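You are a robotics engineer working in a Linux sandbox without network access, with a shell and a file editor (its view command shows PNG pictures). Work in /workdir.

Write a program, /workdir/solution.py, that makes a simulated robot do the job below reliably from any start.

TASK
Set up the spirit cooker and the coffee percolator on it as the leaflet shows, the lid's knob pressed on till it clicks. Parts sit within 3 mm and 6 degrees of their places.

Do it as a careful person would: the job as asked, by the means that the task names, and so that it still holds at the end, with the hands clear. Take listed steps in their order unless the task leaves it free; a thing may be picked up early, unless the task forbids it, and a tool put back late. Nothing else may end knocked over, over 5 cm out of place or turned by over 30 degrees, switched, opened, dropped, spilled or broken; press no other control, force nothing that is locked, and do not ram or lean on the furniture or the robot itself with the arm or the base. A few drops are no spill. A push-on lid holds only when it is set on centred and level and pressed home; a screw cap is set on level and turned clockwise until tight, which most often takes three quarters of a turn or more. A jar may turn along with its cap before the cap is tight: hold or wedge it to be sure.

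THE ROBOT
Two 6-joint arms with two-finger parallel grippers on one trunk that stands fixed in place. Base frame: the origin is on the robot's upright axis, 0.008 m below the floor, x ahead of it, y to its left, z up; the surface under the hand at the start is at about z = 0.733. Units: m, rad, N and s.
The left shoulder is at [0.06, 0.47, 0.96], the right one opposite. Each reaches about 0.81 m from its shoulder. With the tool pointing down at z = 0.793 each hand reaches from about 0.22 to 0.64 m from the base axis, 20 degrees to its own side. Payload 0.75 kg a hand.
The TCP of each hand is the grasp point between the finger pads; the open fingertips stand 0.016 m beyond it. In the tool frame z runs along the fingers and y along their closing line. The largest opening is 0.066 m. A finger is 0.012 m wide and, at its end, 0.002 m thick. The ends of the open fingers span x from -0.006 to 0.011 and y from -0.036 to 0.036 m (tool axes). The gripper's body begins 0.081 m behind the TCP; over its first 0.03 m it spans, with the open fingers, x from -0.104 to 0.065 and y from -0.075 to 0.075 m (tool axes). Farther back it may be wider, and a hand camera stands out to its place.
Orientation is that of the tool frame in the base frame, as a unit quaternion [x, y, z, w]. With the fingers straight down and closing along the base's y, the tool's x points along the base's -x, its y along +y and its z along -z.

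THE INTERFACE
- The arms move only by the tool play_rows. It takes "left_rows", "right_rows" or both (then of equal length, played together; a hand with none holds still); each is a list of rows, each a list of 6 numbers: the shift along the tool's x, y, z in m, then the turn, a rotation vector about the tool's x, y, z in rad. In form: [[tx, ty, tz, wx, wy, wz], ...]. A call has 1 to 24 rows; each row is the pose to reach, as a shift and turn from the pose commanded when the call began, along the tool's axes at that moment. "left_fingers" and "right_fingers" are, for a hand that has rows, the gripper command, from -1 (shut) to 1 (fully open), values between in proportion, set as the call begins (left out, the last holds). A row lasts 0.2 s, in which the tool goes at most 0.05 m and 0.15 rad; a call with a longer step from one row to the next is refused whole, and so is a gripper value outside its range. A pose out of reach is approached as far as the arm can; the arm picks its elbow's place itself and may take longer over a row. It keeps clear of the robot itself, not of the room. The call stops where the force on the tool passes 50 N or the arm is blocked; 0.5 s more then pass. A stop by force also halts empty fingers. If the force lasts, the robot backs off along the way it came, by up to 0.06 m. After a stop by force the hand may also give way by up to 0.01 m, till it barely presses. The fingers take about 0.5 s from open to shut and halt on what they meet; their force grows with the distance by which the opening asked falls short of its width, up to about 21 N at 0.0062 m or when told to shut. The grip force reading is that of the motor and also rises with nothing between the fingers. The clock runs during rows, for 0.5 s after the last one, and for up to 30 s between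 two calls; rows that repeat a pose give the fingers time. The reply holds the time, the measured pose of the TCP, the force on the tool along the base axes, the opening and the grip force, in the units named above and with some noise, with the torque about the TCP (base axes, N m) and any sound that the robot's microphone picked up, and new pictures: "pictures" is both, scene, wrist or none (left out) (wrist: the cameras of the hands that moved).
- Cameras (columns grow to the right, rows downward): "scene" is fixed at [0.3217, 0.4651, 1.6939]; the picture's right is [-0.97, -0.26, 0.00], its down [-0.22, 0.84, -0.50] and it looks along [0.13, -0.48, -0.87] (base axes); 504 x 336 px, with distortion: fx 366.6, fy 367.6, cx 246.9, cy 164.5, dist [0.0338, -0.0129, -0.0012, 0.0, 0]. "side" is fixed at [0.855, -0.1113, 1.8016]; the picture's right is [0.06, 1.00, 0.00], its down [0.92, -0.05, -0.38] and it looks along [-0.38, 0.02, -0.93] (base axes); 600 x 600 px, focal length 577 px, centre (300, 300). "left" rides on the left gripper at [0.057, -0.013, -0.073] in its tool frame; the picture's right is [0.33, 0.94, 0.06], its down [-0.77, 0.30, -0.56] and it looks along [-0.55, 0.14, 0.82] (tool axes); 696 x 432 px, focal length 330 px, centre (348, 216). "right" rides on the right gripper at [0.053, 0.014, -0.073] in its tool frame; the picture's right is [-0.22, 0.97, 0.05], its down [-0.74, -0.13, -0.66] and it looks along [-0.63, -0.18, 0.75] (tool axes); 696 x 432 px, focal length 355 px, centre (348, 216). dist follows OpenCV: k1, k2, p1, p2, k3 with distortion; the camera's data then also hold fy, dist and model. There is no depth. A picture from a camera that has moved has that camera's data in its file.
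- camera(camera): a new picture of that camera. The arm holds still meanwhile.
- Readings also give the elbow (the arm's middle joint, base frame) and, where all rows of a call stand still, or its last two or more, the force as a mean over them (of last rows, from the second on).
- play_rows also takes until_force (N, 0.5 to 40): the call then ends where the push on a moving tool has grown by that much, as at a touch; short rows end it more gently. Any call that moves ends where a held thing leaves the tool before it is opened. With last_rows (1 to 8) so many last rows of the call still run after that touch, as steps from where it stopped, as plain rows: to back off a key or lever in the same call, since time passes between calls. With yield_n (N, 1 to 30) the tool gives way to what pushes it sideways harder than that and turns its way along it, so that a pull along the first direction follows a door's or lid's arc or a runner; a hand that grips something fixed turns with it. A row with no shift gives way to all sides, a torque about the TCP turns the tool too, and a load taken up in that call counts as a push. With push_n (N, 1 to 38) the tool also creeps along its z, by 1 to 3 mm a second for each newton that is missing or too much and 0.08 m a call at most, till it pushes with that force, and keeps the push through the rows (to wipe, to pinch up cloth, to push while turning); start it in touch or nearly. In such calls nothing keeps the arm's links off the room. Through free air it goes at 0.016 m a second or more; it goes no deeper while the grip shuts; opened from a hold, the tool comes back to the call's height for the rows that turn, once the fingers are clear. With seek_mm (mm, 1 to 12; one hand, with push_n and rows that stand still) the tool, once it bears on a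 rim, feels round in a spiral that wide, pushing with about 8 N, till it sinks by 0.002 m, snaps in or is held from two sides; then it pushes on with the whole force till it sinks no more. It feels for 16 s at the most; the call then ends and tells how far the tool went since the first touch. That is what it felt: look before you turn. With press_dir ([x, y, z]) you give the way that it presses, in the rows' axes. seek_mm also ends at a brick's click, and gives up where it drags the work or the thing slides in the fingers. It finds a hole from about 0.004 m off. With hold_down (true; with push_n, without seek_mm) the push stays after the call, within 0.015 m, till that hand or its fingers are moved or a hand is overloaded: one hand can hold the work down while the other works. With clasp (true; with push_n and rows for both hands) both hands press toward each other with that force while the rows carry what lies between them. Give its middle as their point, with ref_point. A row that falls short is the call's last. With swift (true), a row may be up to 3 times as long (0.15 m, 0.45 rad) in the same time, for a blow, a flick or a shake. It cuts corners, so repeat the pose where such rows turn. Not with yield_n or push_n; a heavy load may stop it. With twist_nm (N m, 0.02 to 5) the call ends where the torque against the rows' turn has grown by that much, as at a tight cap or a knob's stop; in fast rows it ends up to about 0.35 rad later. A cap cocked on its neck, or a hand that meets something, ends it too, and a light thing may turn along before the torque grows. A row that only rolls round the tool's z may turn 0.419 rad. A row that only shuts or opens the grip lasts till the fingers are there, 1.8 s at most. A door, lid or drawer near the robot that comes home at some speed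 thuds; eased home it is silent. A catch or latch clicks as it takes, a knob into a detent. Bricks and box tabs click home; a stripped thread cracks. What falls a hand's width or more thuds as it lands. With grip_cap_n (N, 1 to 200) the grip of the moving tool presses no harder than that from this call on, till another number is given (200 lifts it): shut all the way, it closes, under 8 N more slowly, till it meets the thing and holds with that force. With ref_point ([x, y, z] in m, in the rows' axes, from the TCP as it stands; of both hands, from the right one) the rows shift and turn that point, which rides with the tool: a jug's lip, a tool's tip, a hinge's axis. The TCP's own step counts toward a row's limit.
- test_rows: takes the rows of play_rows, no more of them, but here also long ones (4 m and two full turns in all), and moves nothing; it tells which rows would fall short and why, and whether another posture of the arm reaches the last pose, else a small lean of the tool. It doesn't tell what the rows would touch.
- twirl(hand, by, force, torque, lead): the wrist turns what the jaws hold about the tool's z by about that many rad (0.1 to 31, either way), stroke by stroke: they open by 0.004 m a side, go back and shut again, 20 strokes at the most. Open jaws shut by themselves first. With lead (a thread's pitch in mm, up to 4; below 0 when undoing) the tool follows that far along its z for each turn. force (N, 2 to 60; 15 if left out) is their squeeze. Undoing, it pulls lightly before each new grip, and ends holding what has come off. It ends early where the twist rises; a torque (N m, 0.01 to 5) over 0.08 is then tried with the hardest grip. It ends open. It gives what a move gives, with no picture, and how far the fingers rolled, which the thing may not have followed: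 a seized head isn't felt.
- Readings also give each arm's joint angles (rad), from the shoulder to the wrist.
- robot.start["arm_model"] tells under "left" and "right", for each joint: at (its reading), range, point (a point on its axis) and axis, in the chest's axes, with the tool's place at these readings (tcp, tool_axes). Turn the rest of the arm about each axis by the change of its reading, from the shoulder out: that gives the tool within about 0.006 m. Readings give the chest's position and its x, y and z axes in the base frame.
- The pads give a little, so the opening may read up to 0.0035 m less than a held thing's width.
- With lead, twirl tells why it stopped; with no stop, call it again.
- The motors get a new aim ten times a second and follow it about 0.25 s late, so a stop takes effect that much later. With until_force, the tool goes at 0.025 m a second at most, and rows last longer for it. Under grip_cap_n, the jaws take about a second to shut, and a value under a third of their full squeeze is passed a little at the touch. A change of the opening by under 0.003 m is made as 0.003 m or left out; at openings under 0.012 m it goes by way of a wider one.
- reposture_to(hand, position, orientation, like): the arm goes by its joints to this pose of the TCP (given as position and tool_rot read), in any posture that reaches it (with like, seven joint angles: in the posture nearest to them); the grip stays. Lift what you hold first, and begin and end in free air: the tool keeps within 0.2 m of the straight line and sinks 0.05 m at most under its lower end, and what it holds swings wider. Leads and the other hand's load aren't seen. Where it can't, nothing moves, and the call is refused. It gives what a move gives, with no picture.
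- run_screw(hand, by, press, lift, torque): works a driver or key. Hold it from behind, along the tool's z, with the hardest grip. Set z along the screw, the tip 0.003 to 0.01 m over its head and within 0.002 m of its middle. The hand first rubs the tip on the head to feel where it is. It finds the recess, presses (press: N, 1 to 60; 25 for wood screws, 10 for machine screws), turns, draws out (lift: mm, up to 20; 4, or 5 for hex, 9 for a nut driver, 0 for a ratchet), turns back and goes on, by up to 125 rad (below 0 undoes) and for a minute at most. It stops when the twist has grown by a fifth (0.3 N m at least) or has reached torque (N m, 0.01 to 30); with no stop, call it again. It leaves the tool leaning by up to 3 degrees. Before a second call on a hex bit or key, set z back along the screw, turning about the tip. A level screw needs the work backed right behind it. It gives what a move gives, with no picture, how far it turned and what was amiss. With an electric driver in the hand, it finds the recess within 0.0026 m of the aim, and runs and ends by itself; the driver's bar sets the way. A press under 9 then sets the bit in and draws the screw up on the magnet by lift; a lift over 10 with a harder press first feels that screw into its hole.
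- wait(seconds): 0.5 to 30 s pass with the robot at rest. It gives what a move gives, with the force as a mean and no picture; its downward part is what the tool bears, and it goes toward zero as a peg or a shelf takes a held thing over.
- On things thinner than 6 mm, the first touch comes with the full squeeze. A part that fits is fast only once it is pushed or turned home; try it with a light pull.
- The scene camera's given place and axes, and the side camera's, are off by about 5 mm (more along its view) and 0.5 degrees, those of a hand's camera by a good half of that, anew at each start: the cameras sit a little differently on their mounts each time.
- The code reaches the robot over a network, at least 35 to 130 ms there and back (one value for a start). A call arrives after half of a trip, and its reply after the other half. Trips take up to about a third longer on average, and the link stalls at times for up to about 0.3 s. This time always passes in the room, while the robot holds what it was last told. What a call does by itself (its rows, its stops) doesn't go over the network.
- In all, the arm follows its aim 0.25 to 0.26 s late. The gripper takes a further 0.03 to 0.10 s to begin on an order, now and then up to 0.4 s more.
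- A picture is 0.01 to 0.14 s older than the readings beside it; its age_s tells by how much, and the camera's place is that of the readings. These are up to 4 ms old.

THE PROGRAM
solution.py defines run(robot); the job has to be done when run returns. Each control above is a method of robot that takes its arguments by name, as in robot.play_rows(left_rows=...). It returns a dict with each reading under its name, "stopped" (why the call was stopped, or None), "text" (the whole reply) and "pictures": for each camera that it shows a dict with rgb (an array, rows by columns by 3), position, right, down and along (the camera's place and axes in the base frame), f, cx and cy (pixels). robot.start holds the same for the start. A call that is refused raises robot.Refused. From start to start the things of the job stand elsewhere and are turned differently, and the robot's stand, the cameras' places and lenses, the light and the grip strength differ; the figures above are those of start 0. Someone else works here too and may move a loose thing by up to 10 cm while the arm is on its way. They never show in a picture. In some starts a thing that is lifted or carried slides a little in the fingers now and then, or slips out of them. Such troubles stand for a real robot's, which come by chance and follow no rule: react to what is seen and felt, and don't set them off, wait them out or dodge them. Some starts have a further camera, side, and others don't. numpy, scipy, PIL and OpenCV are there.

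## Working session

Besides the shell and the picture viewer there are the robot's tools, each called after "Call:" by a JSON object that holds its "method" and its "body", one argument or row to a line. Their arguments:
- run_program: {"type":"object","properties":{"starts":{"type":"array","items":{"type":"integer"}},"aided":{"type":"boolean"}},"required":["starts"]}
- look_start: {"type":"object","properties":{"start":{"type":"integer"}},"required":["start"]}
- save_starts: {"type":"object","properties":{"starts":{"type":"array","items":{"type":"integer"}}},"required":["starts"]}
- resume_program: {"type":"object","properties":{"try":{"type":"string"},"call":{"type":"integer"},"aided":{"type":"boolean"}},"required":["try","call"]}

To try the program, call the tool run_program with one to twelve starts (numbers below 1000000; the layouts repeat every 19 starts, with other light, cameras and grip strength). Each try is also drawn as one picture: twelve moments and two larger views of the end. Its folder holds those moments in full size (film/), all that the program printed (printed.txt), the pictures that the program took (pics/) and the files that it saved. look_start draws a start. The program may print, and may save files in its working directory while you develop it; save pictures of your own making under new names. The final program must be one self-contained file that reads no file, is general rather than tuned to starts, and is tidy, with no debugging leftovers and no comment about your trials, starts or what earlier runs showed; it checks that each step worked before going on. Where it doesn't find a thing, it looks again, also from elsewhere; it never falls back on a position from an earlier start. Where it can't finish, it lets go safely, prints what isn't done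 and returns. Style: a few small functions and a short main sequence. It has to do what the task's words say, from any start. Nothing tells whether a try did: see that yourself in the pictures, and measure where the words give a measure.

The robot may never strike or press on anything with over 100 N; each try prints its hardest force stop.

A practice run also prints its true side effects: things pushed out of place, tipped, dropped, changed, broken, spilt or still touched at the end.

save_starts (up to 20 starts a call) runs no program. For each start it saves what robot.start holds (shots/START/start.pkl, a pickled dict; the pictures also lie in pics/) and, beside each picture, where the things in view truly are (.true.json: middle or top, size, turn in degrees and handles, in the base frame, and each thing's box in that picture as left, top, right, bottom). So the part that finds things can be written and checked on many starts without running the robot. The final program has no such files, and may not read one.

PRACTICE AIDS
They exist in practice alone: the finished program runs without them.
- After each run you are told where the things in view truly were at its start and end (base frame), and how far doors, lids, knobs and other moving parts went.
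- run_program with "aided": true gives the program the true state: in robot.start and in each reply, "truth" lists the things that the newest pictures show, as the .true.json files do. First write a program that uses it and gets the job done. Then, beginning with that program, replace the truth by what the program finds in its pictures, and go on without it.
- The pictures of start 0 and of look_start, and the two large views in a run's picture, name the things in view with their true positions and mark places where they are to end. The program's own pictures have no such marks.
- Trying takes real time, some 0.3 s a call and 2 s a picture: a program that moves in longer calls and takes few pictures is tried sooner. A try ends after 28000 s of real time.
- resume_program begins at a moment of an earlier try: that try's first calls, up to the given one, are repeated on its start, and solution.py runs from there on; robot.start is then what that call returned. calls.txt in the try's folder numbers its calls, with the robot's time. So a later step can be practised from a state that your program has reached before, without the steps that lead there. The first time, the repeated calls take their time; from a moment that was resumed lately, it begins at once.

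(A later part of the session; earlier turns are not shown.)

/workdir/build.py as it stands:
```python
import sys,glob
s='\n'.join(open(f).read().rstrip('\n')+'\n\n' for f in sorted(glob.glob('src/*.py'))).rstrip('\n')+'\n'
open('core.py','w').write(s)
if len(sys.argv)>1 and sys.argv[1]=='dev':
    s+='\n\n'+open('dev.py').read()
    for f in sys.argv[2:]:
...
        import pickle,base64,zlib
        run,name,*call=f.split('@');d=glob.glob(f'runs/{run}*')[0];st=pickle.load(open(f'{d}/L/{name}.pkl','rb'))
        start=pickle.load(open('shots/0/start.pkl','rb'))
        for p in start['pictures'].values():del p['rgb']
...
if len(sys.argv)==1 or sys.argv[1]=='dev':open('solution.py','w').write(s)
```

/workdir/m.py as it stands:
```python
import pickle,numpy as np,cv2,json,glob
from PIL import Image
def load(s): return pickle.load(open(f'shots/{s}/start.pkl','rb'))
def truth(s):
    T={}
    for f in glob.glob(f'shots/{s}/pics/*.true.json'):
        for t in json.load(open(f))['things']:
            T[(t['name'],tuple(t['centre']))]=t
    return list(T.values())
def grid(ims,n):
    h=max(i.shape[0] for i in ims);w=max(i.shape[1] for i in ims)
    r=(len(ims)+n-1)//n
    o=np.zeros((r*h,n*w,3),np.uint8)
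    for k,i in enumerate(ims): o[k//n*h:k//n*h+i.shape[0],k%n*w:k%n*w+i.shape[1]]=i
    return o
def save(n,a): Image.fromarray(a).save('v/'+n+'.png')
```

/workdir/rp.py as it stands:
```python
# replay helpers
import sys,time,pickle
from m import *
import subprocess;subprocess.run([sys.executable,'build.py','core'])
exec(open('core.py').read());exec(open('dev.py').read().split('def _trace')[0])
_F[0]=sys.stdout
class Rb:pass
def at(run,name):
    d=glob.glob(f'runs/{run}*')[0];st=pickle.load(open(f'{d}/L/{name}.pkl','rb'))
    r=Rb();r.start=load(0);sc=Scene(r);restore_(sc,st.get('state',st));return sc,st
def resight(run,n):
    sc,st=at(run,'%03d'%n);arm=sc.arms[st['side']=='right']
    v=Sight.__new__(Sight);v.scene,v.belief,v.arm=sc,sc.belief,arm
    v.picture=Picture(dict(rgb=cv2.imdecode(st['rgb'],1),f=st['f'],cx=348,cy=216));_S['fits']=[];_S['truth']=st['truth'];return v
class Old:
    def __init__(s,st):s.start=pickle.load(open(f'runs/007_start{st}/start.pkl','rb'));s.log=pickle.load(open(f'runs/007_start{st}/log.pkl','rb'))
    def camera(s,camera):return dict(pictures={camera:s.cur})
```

View /workdir/v/a.png

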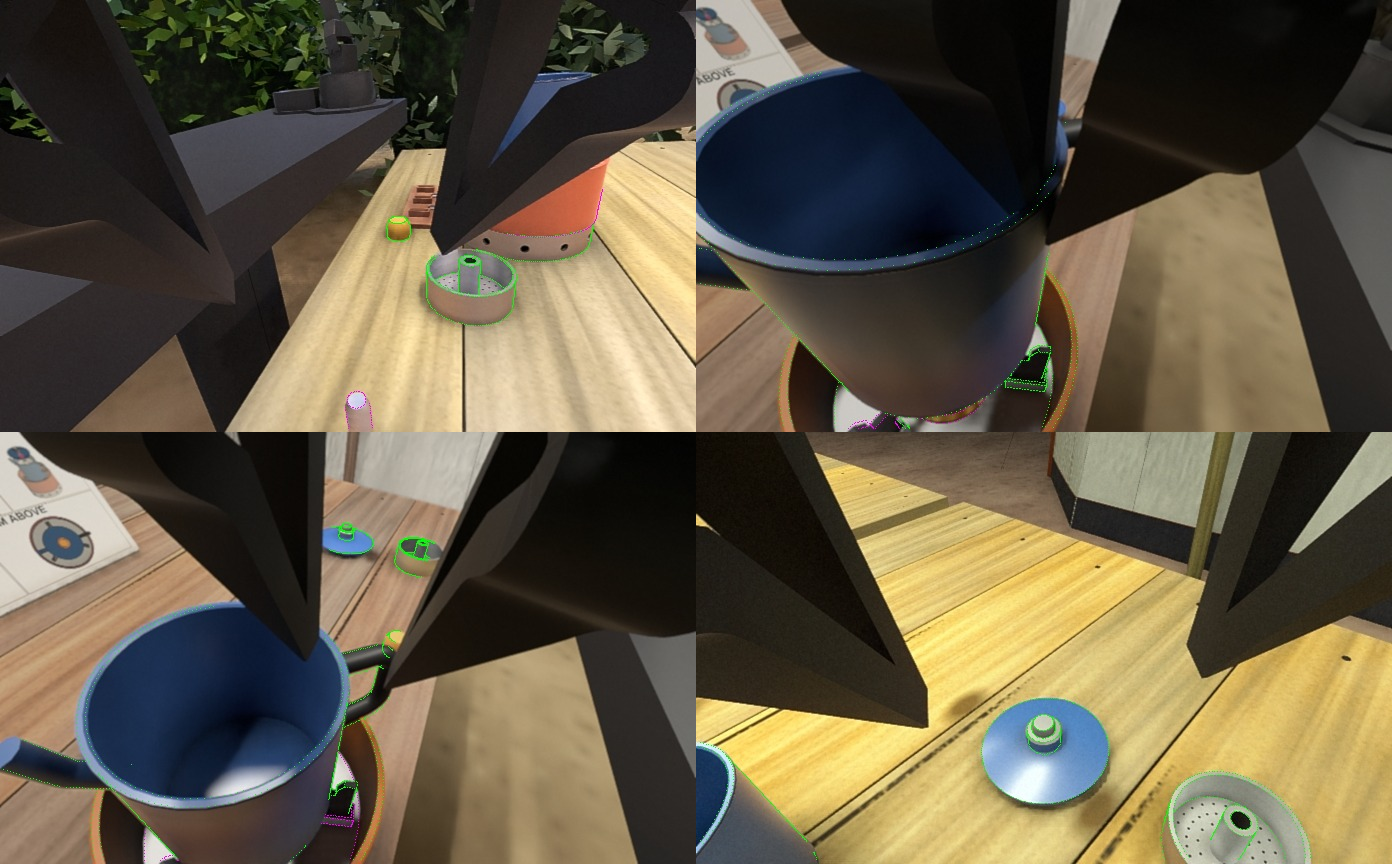

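```bash
cd /workdir && echo "S_=_S" >> rp.py; python - <<'E'
from m import *
L=[('014_start0',70),('014_start5',0),('014_start5',1),('014_start5',29)]
save('a',grid([np.array(Image.open('runs/%s/L/%03d.jpg'%x)) for x in L],2))
E
```

```text
(no output)
```

View /workdir/v/a.png

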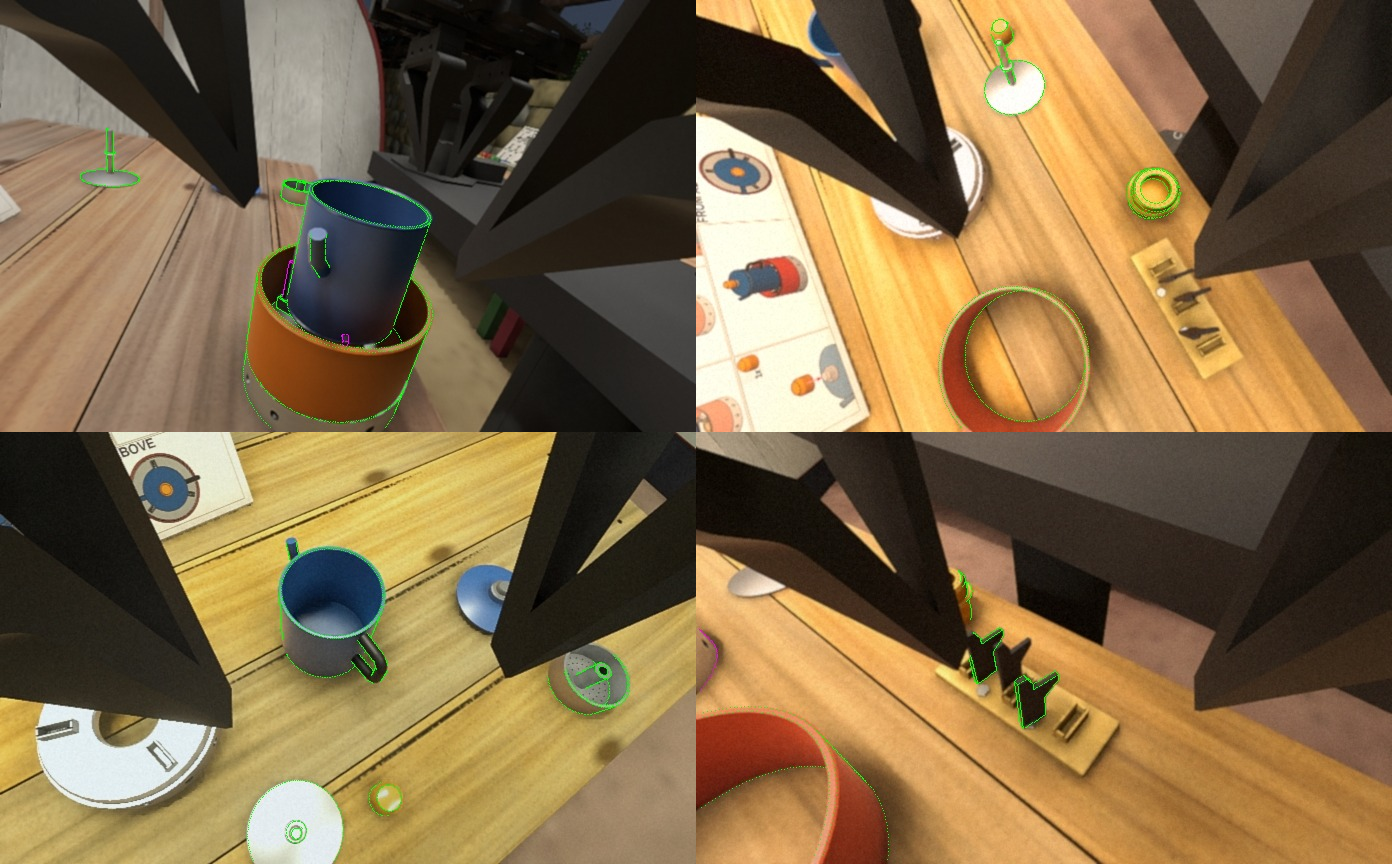

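```bash
cd /workdir && wc -l src/* && cat build.py && cat lg.sh && cat ed.py
```

```text
   75 src/10_geometry.py
   81 src/20_solids.py
   61 src/30_kinds.py
   68 src/40_belief.py
  102 src/50_picture.py
  146 src/60_arm.py
  198 src/70_scene.py
  240 src/80_plan.py
  211 src/90_skills.py
 1182 total
import sys,glob
s='\n'.join(open(f).read().rstrip('\n')+'\n\n' for f in sorted(glob.glob('src/*.py'))).rstrip('\n')+'\n'
open('core.py','w').write(s)
if len(sys.argv)>1 and sys.argv[1]=='dev':
    s+='\n\n'+open('dev.py').read()
    for f in sys.argv[2:]:
        if '@' not in f:s+='\n\n'+open(f).read();continue
        import pickle,base64,zlib
        run,name,*call=f.split('@');d=glob.glob(f'runs/{run}*')[0];st=pickle.load(open(f'{d}/L/{name}.pkl','rb'))
        start=pickle.load(open('shots/0/start.pkl','rb'))
        for p in start['pictures'].values():del p['rgb']
        s+='\nRESUME_=%r\n'%base64.b64encode(zlib.compress(pickle.dumps((st.get('state',st),start,int(call[0] if call else name[2:])))))
if len(sys.argv)==1 or sys.argv[1]=='dev':open('solution.py','w').write(s)
#!/bin/bash
# lg.sh RUN [from-call to-call]: compact log
f=$(ls -d runs/$1*|head -1)/out.txt
if [ -z "$2" ]; then grep -E "^(TROUBLE|assemble|move_base|press_knob|choose_transfer|END| => (left|right|seat))" $f | cut -c1-150
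else awk -v a=$2 -v b=$3 '/^   \. /{n=$2} n>=a&&n<=b' $f | grep -vE "^(align|lower) " | cut -c1-${4:-130}; fi
def sub(f,a,b):
    import glob
    f=glob.glob(f'src/{f}*')[0] if not f.endswith('.py') else f
    s=open(f).read();assert s.count(a)==1,(f,a,s.count(a));open(f,'w').write(s.replace(a,b))
```

```bash
cd /workdir && cat src/10_* src/20_* src/30_*
```

```text
"""Sets up the spirit cooker and the percolator on it.

Edge models of the parts are fitted to the hand cameras' pictures. One Kalman filter holds the
parts' poses together with the arms' calibration. Every part is picked, set into its seat and
looked at again before the next one is taken.
"""
from dataclasses import dataclass
from itertools import permutations

import cv2
import numpy as np
from numpy.linalg import inv, norm
from scipy.spatial import ConvexHull
from scipy.spatial.transform import Rotation

MM = 1e-3
X, Y, Z = range(3)


# ---------------------------------------------------------------- geometry (poses are 4 x 4)

def shift(x=0., y=0., z=0.):
    pose = np.eye(4)
    pose[:3, 3] = x, y, z
    return pose


def turn(axis, angle):
    """Rotation about a coordinate axis; an array of angles gives an array of poses."""
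    pose = np.tile(np.eye(4), np.shape(angle) + (1, 1))
    i, j = (axis + 1) % 3, (axis + 2) % 3
    pose[..., i, i] = pose[..., j, j] = np.cos(angle)
    pose[..., j, i], pose[..., i, j] = np.sin(angle), -np.sin(angle)
    return pose


def to_pose(vector):
    pose = shift(*vector[:3])
    pose[:3, :3] = Rotation.from_rotvec(vector[3:6]).as_matrix()
    return pose


def to_vector(pose):
    return np.r_[pose[:3, 3], Rotation.from_matrix(pose[:3, :3]).as_rotvec()]


def adjoint(pose):
    """Carries a small shift and turn from the pose's own axes to the outer ones."""
    result = np.kron(np.eye(2), pose[:3, :3])
    result[:3, 3:] = np.cross(pose[:3, 3], pose[:3, :3].T).T
    return result


def apply(pose, points):
    return np.asarray(points) @ pose[:3, :3].T + pose[:3, 3]


def unit(vectors):
    return vectors / (norm(vectors, axis=-1, keepdims=True) + 1e-12)


def spins(count):
    return turn(Z, np.arange(count) * 2 * np.pi / count)


def heading(pose):
    return np.arctan2(pose[1, 0], pose[0, 0])


def tilt(pose):
    return np.arccos(np.clip(pose[..., 2, 2], -1, 1))


DOWN = turn(Y, np.pi)

# ---------------------------------------------------------------- solids (given in mm)

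def trace(line):
    """Points about a millimetre apart along a polyline, and the steps between them."""
    line = np.array(line, float)
    points = np.vstack([np.linspace(a, b, int(norm(b - a)) + 1, endpoint=False)
                        for a, b in zip(line, line[1:])] + [line[-1:]]) * MM
    return np.c_[(points[1:] + points[:-1]) / 2, np.diff(points, axis=0)]


def circle(radius, z, count=160):
    angle = np.linspace(0, 2 * np.pi, count + 1)
    return np.c_[radius * np.cos(angle), radius * np.sin(angle), np.full(count + 1, z)]


class Lathe:
    """A turned body: its profile is (radius, z, whether that ring shows as an edge)."""

    def __init__(self, *profile, pose=shift()):
        self.pose, self.profile = pose, np.array(profile)[:, :2] * MM
        self.wall = trace(self.profile / MM)
        rings = [circle(r, z, int(24 + 3 * r)) * MM for r, z, sharp in profile if sharp]
        self.rings = np.vstack([np.c_[ring[1:], np.diff(ring, axis=0)] for ring in rings] + [np.zeros((0, 6))])

    def edges(self, eye):
        """Rings and silhouette as rows of point and step."""
        eye = apply(inv(self.pose), eye)
        r, z, dr, dz = np.tile(self.wall, (2, 1)).T
        cosine = (r + (eye[2] - z) * dr / np.maximum(dz, 1e-9)) / np.hypot(*eye[:2])
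        angle = np.arctan2(eye[1], eye[0]) + np.arccos(cosine.clip(-1, 1)) * np.repeat([1, -1], len(self.wall))
        c, s = np.cos(angle), np.sin(angle)
        edges = np.r_[self.rings, np.c_[r * c, r * s, z, dr * c, dr * s, dz][(abs(cosine) < 1) & (dz > 0)]]
        return np.c_[apply(self.pose, edges[:, :3]), edges[:, 3:] @ self.pose[:3, :3].T]

    def hides(self, eye, points):
        eye, points = apply(inv(self.pose), eye), apply(inv(self.pose), points)
        ray, (r, z), (dr, dz) = points - eye, self.profile[:-1].T, np.diff(self.profile, axis=0).T + 1e-6
        r0, r1 = r + dr / dz * (eye[2] - z), dr / dz * ray[:, 2:]
        a = (ray[:, :2] ** 2).sum(1)[:, None] - r1 ** 2
        b = (ray[:, :2] @ eye[:2])[:, None] - r0 * r1
        square = b * b - a * (eye[:2] @ eye[:2] - r0 ** 2)
        along = (np.multiply.outer([-1, 1], np.sqrt(abs(square))) - b) / a
        height = (eye[2] + along * ray[:, 2:] - z) / dz
        return ((square > 0) & (abs(along - .5) < .5) & (abs(height - .5) < .5)).any((0, 2))


class Block:
    """A convex body and the lines on it that show as edges."""

    def __init__(self, corners, lines=()):
        self.planes = ConvexHull(np.array(corners) * MM).equations
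        self.lines = np.vstack([trace(line) for line in lines] + [np.zeros((0, 6))])

    def edges(self, eye):
        return self.lines

    def hides(self, eye, points):
        rate = (points - eye) @ self.planes[:, :3].T + 1e-12
        along = -(self.planes @ np.r_[eye, 1]) / rate
        return np.where(rate < 0, along, 0).max(1) < np.where(rate > 0, along, 1).min(1)


def tube(radius, *way):
    """Cylinders along a way in the x-z plane."""
    return [Lathe((radius, 0, 0), (radius, np.hypot(x1 - x0, z1 - z0), 0),
                  pose=shift(x0 * MM, 0, z0 * MM) @ turn(Y, np.arctan2(x1 - x0, z1 - z0)))
            for (x0, z0), (x1, z1) in zip(way, way[1:])]


def socket(pose):
    def rectangle(x0, x1, y, z):
        return apply(pose, [(x0, -y, z), (x1, -y, z), (x1, y, z), (x0, y, z), (x0, -y, z)])
    foot, top = rectangle(36.4, 62.1, 5.2, 38.8), rectangle(36.4, 62.1, 5.2, 50)
    return Block(np.r_[foot, top], [foot, top, rectangle(37.9, 60.7, 3.6, 50), *zip(foot[1:], top[1:])])


def plate(half, outline, pieces):
    """A flat part in the x-z plane; pieces are the corner numbers of its convex parts."""
    front, back = (np.insert(np.array(outline + outline[:1], float), 1, y, axis=1) for y in (-half, half))
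    lines = [front, back, *zip(front[1:], back[1:])]
    return [Block(np.r_[front[piece], back[piece]], () if i else lines) for i, piece in enumerate(pieces)]
# ---------------------------------------------------------------- the parts (mm, at nominal size)

@dataclass(eq=False)
class Kind:
    name: str
    colour: str
    solids: list
    bulk: list              # upright rings that the hand must miss: x, y, top, inner and outer radius
    grip: tuple             # where the fingertips go: x, y, z; they close along y
    width: float            # thickness there
    opening: float          # of the fingers before and after
    seat: tuple = None      # the part that bears it, and its place on that one: x, z
    depth: float = 0        # how far it sinks from first touch to its seat
    symmetry: int = 0       # number of like turns about its axis; 0 if it is round

    def __post_init__(self):
        self.radius = (abs(self.bulk[0][0]) + self.bulk[0][4]) * MM
        self.height = max(ring[2] for ring in self.bulk) * MM
        self.headings = spins(18)[:18 // self.symmetry if self.symmetry and self.radius > .02 else 1]


BASE = Kind('base', 'steel', [
    Lathe((72.5, 0, 1), (72.5, 29.1, 1), (69.4, 29.2, 1), (69.4, 37.1, 0), (66.8, 38.8, 1), (27, 38.8, 1),
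          (25.7, 37.2, 1)), *map(socket, spins(3))],
    [(0, 0, 39, 25, 73)] + [(*apply(spin, (x, 0, 50)), 0, 7) for spin in spins(3) for x in (41, 49, 57)],
    (0, 49, 24), 45, 66, symmetry=3)
BURNER = Kind('burner', 'brass', [
    Lathe((0, 0, 0), (24.2, 0, 1), (24.2, 26.8, 0), (29, 26.8, 0), (29, 27.1, 1), (24.9, 27.1, 1),
          (24.9, 39.2, 1), (22.1, 42, 1), (16.3, 42, 1), (16.3, 27.7, 1), (0, 27.7, 0))],
    [(0, 0, 42, 0, 29)], (0, 0, 31), 50, 66, (BASE, 0, 13), 26)
REST = Kind('pot rest', 'black', plate(
    1.9, [(-3.6, 0), (15.5, 0), (15.5, 50), (8.7, 50), (4.8, 42.5), (4.8, 36.4), (-15.5, 36.4), (-15.5, 31),
          (-3.6, 21.2)], [[0, 1, 5, 8], [1, 2, 3, 4, 5], [5, 6, 7, 8]]),
    [(-13, 0, 37, 0, 3), (-7, 0, 37, 0, 3), (0, 0, 37, 0, 3), (7, 0, 50, 0, 3), (13, 0, 50, 0, 3)],
    (7, 0, 26), 4, 15, (BASE, 43.3, 38.8), 11.2, symmetry=1)
SHIELD = Kind('wind shield', 'orange', [Lathe((73, 0, 1), (73, 66, 1), (70, 66, 1), (70, 0, 1))],
              [(0, 0, 66, 70, 73)], (0, 71.5, 46), 3, 24, (BASE, 0, 29.2), 10)
POT = Kind('pot', 'blue', [
    Lathe((0, 0, 0), (45.4, 0, 1), (45.9, 3, 0), (45.9, 97, 1), (43.7, 97, 1), (43.7, 3, 0), (0, 3, 0)),
    *tube(5.1, (46, 85), (70, 85), (76.7, 78), (76.7, 49), (70, 42.5), (46, 38.5)),
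    *tube(4.6, (-45, 52), (-59.5, 67), (-67, 88.5))],
    [(0, 0, 97, 43.7, 46), (54, 0, 91, 0, 8), (65, 0, 91, 0, 8), (76, 0, 91, 0, 8), (-56, 0, 80, 0, 9), (-66, 0, 91, 0, 8)],
    (0, 44.8, 77), 3, 24, (BASE, 0, 75.2), 14, symmetry=1)
STEM = Kind('stem', 'steel', [
    Lathe((0, 0, 0), (41.5, 0, 0), (41.5, 4, 1), (4.6, 14, 0), (4.6, 48, 0), (7.6, 48, 0), (7.6, 49, 1),
          (4.6, 49, 0), (4.6, 85.7, 0), (3.4, 88, 1), (0, 88, 0))],
    [(0, 0, 14, 0, 42), (0, 0, 88, 0, 5)], (0, 0, 70), 9, 28, (POT, 0, 3), 94)
BASKET = Kind('basket', 'steel', [
    Lathe((0, 0, 0), (36.7, 0, 1), (36.7, 29, 1), (34.1, 29, 1), (34.1, 3, 1), (8.7, 3, 0), (8.7, 38.5, 1),
          (5.1, 38.5, 1), (5.1, 0, 0))],
    [(0, 0, 29, 0, 37), (0, 0, 39, 0, 9)], (0, 0, 23), 17, 32, (STEM, 0, 49), 45)
LID = Kind('lid', 'blue', [
    Lathe((42, 0, 0), (42, 8, 0), (47.4, 8, 0), (47.4, 10.5, 1), (12.1, 15.3, 1), (12.1, 29.1, 1),
          (8.6, 29.1, 1), (8.6, 34.2, 0), (7.2, 35.7, 1), (0, 35.7, 0))],
    [(0, 0, 16, 0, 48), (0, 0, 36, 0, 12)], (0, 0, 18), 24, 44, (POT, 0, 89), 8)
KNOB = Kind('knob', 'brass', [
    Lathe((0, 0, 0), (14, 0, 1), (14.5, 8.9, 0), (14.5, 14.6, 0), (10.7, 23, 1), (0, 23, 0))],
    [(0, 0, 23, 0, 15)], (0, 0, 5), 29, 48, (LID, 0, 29.1), 7)

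LEAFLET = [BASE, BURNER, REST, REST, REST, SHIELD, POT, STEM, BASKET, LID, KNOB]
RACK = 8 * MM
```

```bash
cd /workdir && cat src/40_* src/50_* src/60_*
```

```text
# ---------------------------------------------------------------- what is known, and how well

class Belief:
    """Kalman filter over the parts' common scale and the poses of all frames."""

    def __init__(self):
        self.frames, self.scale, self.cov = [], 1., np.array([[.03 ** 2]])

    def between(self, frame, other):
        """Pose of frame in other, and how that pose and the scale depend on the errors."""
        rate = adjoint(inv(frame.pose)) @ (frame.rate() - other.rate())
        return inv(other.pose) @ frame.pose, np.r_[rate, np.eye(1, len(self.cov))]

    def update(self, rate, error, noise):
        gain = self.cov @ rate.T @ inv(rate @ self.cov @ rate.T + noise)
        step, keep = gain @ error, np.eye(len(gain)) - gain @ rate
        self.cov = keep @ self.cov @ keep.T + gain @ noise @ gain.T
        self.scale += step[0]
        for frame in self.frames:
            frame.local = frame.local @ to_pose(step[frame.index])


class Frame:
    """A frame whose pose in its parent is uncertain; its joint, if it has one, is known."""

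    def __init__(self, belief, parent, local, sigma):
        self.belief, self.parent, self.local, self.joint = belief, parent, local, shift()
        self.index = slice(len(belief.cov), len(belief.cov) + 6)
        belief.cov = np.pad(belief.cov, (0, 6))
        belief.frames.append(self)
        self.loosen(np.diag(sigma) ** 2)

    @property
    def pose(self):
        return (self.parent.pose @ self.local if self.parent else self.local) @ self.joint

    def rate(self):
        rate = self.parent.rate() if self.parent else np.zeros((6, len(self.belief.cov)))
        rate[:, self.index] = adjoint(self.pose @ inv(self.joint))
        return rate

    def loosen(self, spread):
        self.belief.cov[self.index, self.index] += spread

    def forget(self, sigma, keep=0.):
        """Lets what is known of this frame's own error fade."""
        self.belief.cov[self.index] *= keep
        self.belief.cov[:, self.index] *= keep
        self.loosen(np.diag(sigma) ** 2 * (1 - keep ** 2))

    def attach(self, parent):
        """From now on the frame moves with another parent."""
        self.local, rate = self.belief.between(self, parent)
        change = np.eye(len(self.belief.cov))
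        change[self.index] = rate[:6]
        self.parent, self.belief.cov = parent, change @ self.belief.cov @ change.T


class Part(Frame):
    def __init__(self, belief, table, kind):
        super().__init__(belief, table, shift(), np.zeros(6))
        self.kind, self.score, self.found, self.seated = kind, 0., False, False
        self.ray, self.confirmed = np.zeros(3), False       # along which it was seen; whether also from elsewhere
        self.votes = np.zeros(120)                          # for each heading

    def heading_clear(self):
        votes = np.roll(self.votes, -self.votes.argmax())
        return self.kind is not POT or votes[0] - votes[6:-5].max() > .04
# ---------------------------------------------------------------- pictures

@dataclass
class Fit:
    error: np.ndarray               # shift, turn and change of scale that bring the model onto the picture
    score: float = 0.               # share of the model's edges that the picture shows
    length: float = 0.              # of the model's edges, in pixels
    measured: np.ndarray = None     # the error by the picture alone
    noise: np.ndarray = None        # and its covariance


class Picture:
    """A picture with its edge points, indexed by place and direction."""
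    BINS = 12

    def __init__(self, data):
        self.rgb, self.focal = data['rgb'].astype(np.float32), data['f']
        self.centre, self.size = np.array([data['cx'], data['cy']]) - .5, np.array(self.rgb.shape[1::-1])
        self.random = np.random.default_rng(0)
        smooth = cv2.GaussianBlur(np.sqrt(self.rgb + 10), (0, 0), .8)
        gx, gy = cv2.Scharr(smooth, -1, 1, 0) / 32, cv2.Scharr(smooth, -1, 0, 1) / 32
        xx, xy, yy = (gx * gx).sum(2), (gx * gy).sum(2), (gy * gy).sum(2)
        strength, angle = np.sqrt((xx + yy + np.hypot(xx - yy, 2 * xy)) / 2), np.arctan2(2 * xy, xx - yy) / 2
        grid, normal = np.dstack(np.indices(angle.shape, np.float32)[::-1]), np.dstack([np.cos(angle), np.sin(angle)])
        before, after = (cv2.remap(strength, grid + side * normal, None, cv2.INTER_LINEAR) for side in (-1, 1))
        ridge = (strength > before) & (strength >= after) & (strength > .15)
        offset = (after - before)[ridge] / (2 * (2 * strength - before - after)[ridge])
        self.points = np.r_[[[1e4, 1e4]], grid[ridge] + offset[:, None] * normal[ridge]]
        self.weights = np.r_[0, np.minimum(1, strength[ridge] / .6)]
        self.nearest = np.zeros((2, self.BINS) + angle.shape, np.int32)
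        for strong, direction in np.ndindex(2, self.BINS):
            chosen = ridge & (strength > .35 * strong) & (np.cos(2 * angle - direction * 2 * np.pi / self.BINS) > .7)
            labels = cv2.distanceTransformWithLabels(np.uint8(~chosen), cv2.DIST_L2, 5, labelType=cv2.DIST_LABEL_PIXEL)[1]
            self.nearest[strong, direction] = np.r_[0, np.flatnonzero(chosen[ridge]) + 1][labels]

    def project(self, points):
        return points[..., :2] / np.maximum(points[..., 2:], 1e-3) * self.focal + self.centre

    def inside(self, pixels):
        return ((pixels > 3) & (pixels < self.size - 4)).all(-1)

    def coloured(self, colour):
        red, green, blue = np.moveaxis(cv2.blur(self.rgb, (2, 2)) + 4, 2, 0)
        return {'steel': (blue > .68 * red) & (blue < 1.25 * red) & (green > 50),
                'brass': (blue < .55 * red) & (green > .45 * red),
                'orange': (green < .62 * red) & (blue < .5 * red),
                'blue': blue > 1.08 * red,
                'black': (red < .48 * np.percentile(red, 85)) & (blue > .5 * red)}[colour]

    def match(self, pixels, normals, reach):
        """For model points: distance to the nearest edge of their direction, and how well it fits."""
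        column, row = np.moveaxis((pixels + .5).astype(int).clip(0, self.size - 1), -1, 0)
        direction = np.round(np.arctan2(normals[:, 1], normals[:, 0]) * self.BINS / np.pi).astype(int) % self.BINS
        index = self.nearest[int(reach > 2), direction, row, column]
        gap = self.points[index] - pixels
        across = gap[..., 0] * normals[:, 0] + gap[..., 1] * normals[:, 1]
        along = gap[..., 0] * normals[:, 1] - gap[..., 1] * normals[:, 0]
        return across, self.weights[index] * np.exp(-(across ** 2 + along ** 2 / 4) / (2 * reach ** 2))

    def sample(self, pose, edges):
        """Evenly spread pixels on the edges, their normals, how they move with the pose, and the length."""
        start = self.project(apply(pose, edges[:, :3]))
        step = self.project(apply(pose, edges[:, :3] + edges[:, 3:])) - start
        length = np.cumsum(norm(step, axis=1))
        chosen = np.searchsorted(length, np.linspace(0, length[-1], int(np.clip(length[-1] / 3, 20, 160))))
        points, seen = edges[chosen, :3], apply(pose, edges[chosen, :3])
        rate = (pose[:2, :3] - (seen[:, :2] / seen[:, 2:])[..., None] * pose[2, :3]) * self.focal / seen[:, 2:, None]
        rate = np.dstack([rate, np.cross(points[:, None], rate), rate @ points[..., None]])
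        return start[chosen], unit(step[chosen])[:, ::-1] * [1, -1], rate, length[-1]

    def fit(self, outline, pose, spread, rounds=2):
        """Fits outline(pose), a model's visible edges, starting from many guesses within the spread."""
        result, prior = Fit(np.zeros(7)), inv(spread)
        for again in range(rounds):
            moved = pose @ to_pose(result.error)
            edges = outline(moved) * (1 + result.error[6])
            if len(edges) < 25:
                return Fit(result.error)
            pixels, normals, rate, length = self.sample(moved, edges)
            slope = (normals[:, None] @ rate)[:, 0]

            def rated(steps, reach):
                across, weight = self.match(pixels + np.tensordot(steps, rate, (1, 2)), normals, reach)
                total = steps + result.error
                return across, weight, weight.mean(1) - .002 * (total @ prior * total).sum(1)

            doubt = np.sqrt((slope @ spread * slope).sum(1).mean())
            narrow = min(1, 1.5 / doubt) if again else 1
            steps = self.random.normal(size=(int(np.clip(10 * (doubt * narrow) ** 2, 30, 900)), 7))
            steps = np.r_[np.zeros((1, 7)), steps @ np.linalg.cholesky(spread).T * narrow]
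            wide = np.clip(doubt * narrow / 5, 1.5, 6)
            steps = steps[np.argsort(-rated(steps, wide)[2])[:12]]
            for reach in np.geomspace(wide, .8, 7):
                across, weight, _ = rated(steps, reach)
                weighted = slope.T * (weight / (2 * reach ** 2))[:, None]
                pull = weighted @ across[..., None] - ((steps + result.error) @ prior)[..., None]
                steps = steps + np.linalg.solve(weighted @ slope + prior, pull)[..., 0]
            scores = rated(steps, 1.)[2]
            best = scores.argmax()
            error, noise = result.error + steps[best], inv(weighted[best] @ slope + np.eye(7))
            result = Fit(error, scores[best], length, error + noise @ prior @ error, noise)
        return result
# ---------------------------------------------------------------- the arms

AXES = Z, Y, Y, Z, Y, Z
LINKS = [shift(), shift(), shift(.05955, 0, .3), shift(z=.3), shift(), shift(z=.1997)]
LINK_DOUBT = np.array([(4, 4, 4, 5, 5, 15), (0, 0, 0, 2, 15, 0), (1, 1, 1, 3, 15, 3), (1, 1, 1, 3, 3, 35),
                       (0, 0, 0, 3, 35, 0), (.5, .5, 1, 3, 3, 35)]) * MM
WOBBLE = np.array([.6, .6, .6, 4, 4, 4]) * MM
LIMITS = np.array([(-2.5, -1.5, .3, -2.9, .15, -3.), (2.5, 1.2, 2.9, 2.9, 2.18, 3.)])
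PLAY = np.array([1, 12, 0, 0, 0, 0]) * MM            # how far friction makes each joint trail its aim
PAD = np.array([3.5, 0, 9]) * MM                     # where the fingers bear on a part
OPEN = 66 * MM
FINGER = [(10.5, -1, 17.5), (-2, -1, 17.5), (11, 3.5, 17.5), (-2, 3.5, 17.5), (21, 4, -42), (-23, 4, -42),
          (24, 29, -42), (-23, 29, -42), (30, 28, -48), (30, 8, -48), (30, 28, -80), (-23, 4, -80)]
FINGER_EDGES = np.vstack([trace([(8.35, 0, 15.2), (-.1, 0, 15.1), (-20.47, 5.6, -42)]),
                          trace([(9.37, 1.95, 16.06), (21.42, 26.4, -42)])])
FINGERS = {side: [Block(np.multiply(FINGER, (1, side, 1)))] for side in (-1, 1)}
PALM = [Block([(x, y, z) for x, half in ((-104, 25), (-30, 75), (65, 75)) for y in (-half, half) for z in (-81, -150)])]


class Trouble(Exception):
    """A step did not go as planned."""


class Arm:
    def __init__(self, robot, belief, side):
        self.robot, self.side, self.load, self.clicked = robot, side, None, False
        self.sign = 1 if side == 'left' else -1
        self.shoulder = np.array([.06, .47 * self.sign, .96])
        self.links = [Frame(belief, None, shift(*self.shoulder), LINK_DOUBT[0])]
        for link, sigma in zip(LINKS[1:], LINK_DOUBT[1:]):
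            self.links.append(Frame(belief, self.links[-1], link, sigma))
        self.tool = Frame(belief, self.links[-1], shift(), WOBBLE)
        self.lead, self.strain, self.last_view = np.zeros((3, 6))
        self.read(robot.start)
        self.mount = inv(self.forward(self.angles)) @ self.camera_pose(robot.start['pictures'][side])
        self.camera = Frame(belief, self.tool, self.mount, np.array([2, 2, 4, 5, 5, 5]) * MM)

    @staticmethod
    def camera_pose(data):
        axes = Rotation.from_matrix(np.c_[data['right'], data['down'], data['along']])
        return to_pose(np.r_[data['position'], axes.as_rotvec()])

    def forward(self, angles, joints=6):
        """Pose that the robot itself reckons from the joint angles."""
        pose = shift(*self.shoulder)
        for i in range(joints):
            pose = pose @ LINKS[i] @ turn(AXES[i], angles[..., i])
        return pose

    def inverse(self, pose):
        """Joint angles for poses, elbow up; the arm stretches toward a pose that it cannot reach."""
        wrist = (pose @ inv(LINKS[5]))[..., :3, 3] - self.shoulder
        upper, crank, fore = norm(LINKS[2][:3, 3]), np.arctan2(*LINKS[2][[0, 2], 3]), LINKS[3][2, 3]
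        bend = np.arccos(np.clip(((wrist ** 2).sum(-1) - upper ** 2 - fore ** 2) / (2 * upper * fore), -1, 1))
        x, y, z = np.moveaxis(wrist, -1, 0)
        waist, elbow = np.arctan2(y, x), bend + crank
        lift = np.arctan2(np.hypot(x, y), z) - np.arctan2(fore * np.sin(bend), upper + fore * np.cos(bend)) - crank
        m = turn(Y, -lift - elbow) @ turn(Z, -waist) @ pose
        return np.stack([waist, lift, elbow, np.arctan2(m[..., 1, 2], m[..., 0, 2]), tilt(m),
                         np.arctan2(m[..., 2, 1], -m[..., 2, 0])], -1)

    def solve(self, pose):
        """Joint angles that truly bring the tool to the pose, by the calibration found so far."""
        angles = self.inverse(pose)
        for _ in range(5):
            reached = shift()
            for link, axis, angle in zip(self.links, AXES, angles):
                reached = reached @ link.local @ turn(axis, angle)
            angles = self.inverse(self.forward(angles) @ inv(reached @ self.tool.local) @ pose)
        return angles

    def set_angles(self, angles):
        self.angles = angles
        for link, axis, angle in zip(self.links, AXES, angles):
            link.joint = turn(axis, angle)

    def read(self, reply):
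        rotation = Rotation.from_quat(reply[f'{self.side}_tool_rot']).as_rotvec()
        self.set_angles(self.inverse(to_pose(np.r_[reply[f'{self.side}_position'], rotation])))
        self.width, self.force = reply[f'{self.side}_width'], np.array(reply[f'{self.side}_force'])

    def picture(self):
        data = self.robot.camera(camera=self.side)['pictures'][self.side]
        self.set_angles(self.inverse(self.camera_pose(data) @ inv(self.mount)))
        keep = .85 * np.exp(-norm(self.angles - self.last_view) / 1.5)
        self.tool.forget(WOBBLE, keep)
        self.tool.local, self.last_view = to_pose(keep * to_vector(self.tool.local)), self.angles
        return Picture(data)

    def play(self, rows, opening=None, **options):
        options[f'{self.side}_rows'] = np.array(rows).tolist()
        if opening is not None:
            options[f'{self.side}_fingers'] = float(np.clip(2 * opening / OPEN - 1, -1, 1))
        reply = self.robot.play_rows(**options)
        self.read(reply)
        self.clicked |= any(sound in str(reply.get('heard')) for sound in ('click', 'snap'))
        if reply['stopped'] or 'out of reach' in reply['text']:
            self.lead = np.zeros(6)
            raise Trouble(f"the {self.side} arm was stopped: {reply['stopped'] or 'out of reach'}")

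    def follow(self, path, opening=None):
        """Moves through a list of joint angles, with each joint's aim leading by its friction."""
        aims, last = [self.angles + self.lead], self.angles
        for angles in np.clip(path, *LIMITS):
            self.lead, last = np.clip(self.lead + 6 * (angles - last), -PLAY, PLAY), angles
            way = self.forward(np.linspace(aims[-1], angles + self.lead, 9))
            steps = 8 * np.array([to_vector(inv(a) @ b) for a, b in zip(way, way[1:])])
            count = int(max(norm(steps[:, :3], axis=1).max() / .04, norm(steps[:, 3:], axis=1).max() / .135)) + 1
            aims += list(np.linspace(aims[-1], angles + self.lead, count + 1)[1:])
        poses = self.forward(np.array(aims))
        for i in range(0, len(poses) - 1, 24):
            self.play([to_vector(inv(poses[i]) @ pose) for pose in poses[i + 1:i + 25]], opening)
        self.lead = np.clip(aims[-1] - self.angles, -PLAY, PLAY)
        self.strain = self.strain + aims[-1] - self.angles - self.lead

    def steer(self, goal, point):
        """A small step toward a pose. Sideways errors of the point count most; the wrist takes them up."""
        where = apply(self.tool.pose, point)
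        axes = np.array([link.pose[:3, axis] for link, axis in zip(self.links, AXES)])
        rate = np.c_[np.cross(axes, [where - link.pose[:3, 3] for link in self.links]), axes].T
        error = np.r_[apply(goal, point) - where, to_vector(goal @ inv(self.tool.pose))[3:]] * [.6, .6, 1, .6, .6, .6]
        if norm(error[:3]) > .05 or norm(error[3:]) > .3:
            raise Trouble(f'the {self.side} hand is far off its way')
        scale = np.array([.3, .3, 1, 10, 10, 10, 8, 30, 30, 100, 100, 100]) * MM
        self.follow([self.angles + np.linalg.pinv(np.r_[rate, np.eye(6)] / scale[:, None])[:, :6] @ (error / scale[:6])])

    def relax(self):
        """Takes back what the aims have run ahead of joints that were held up."""
        self.lead, self.strain = self.lead + self.strain, np.zeros(6)
        self.follow([self.angles])

    def rise(self, height, pace=.02):
        """Straight up or down, by so much a row."""
        heights = np.linspace(0, height, int(abs(height) / pace) + 2)[1:]
        self.follow([self.solve(shift(z=z) @ self.tool.pose) for z in heights])

    def set_fingers(self, opening):
        self.play(np.zeros((4, 6)), opening)

    def holds(self, kind):
        return .4 * kind.width < self.width / MM < kind.width * 1.05 + 4

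    def bodies(self):
        """Poses and solids of the hand."""
        pose = self.tool.pose
        return [(pose, PALM)] + [(pose @ shift(y=side * self.width / 2), FINGERS[side]) for side in FINGERS]
```

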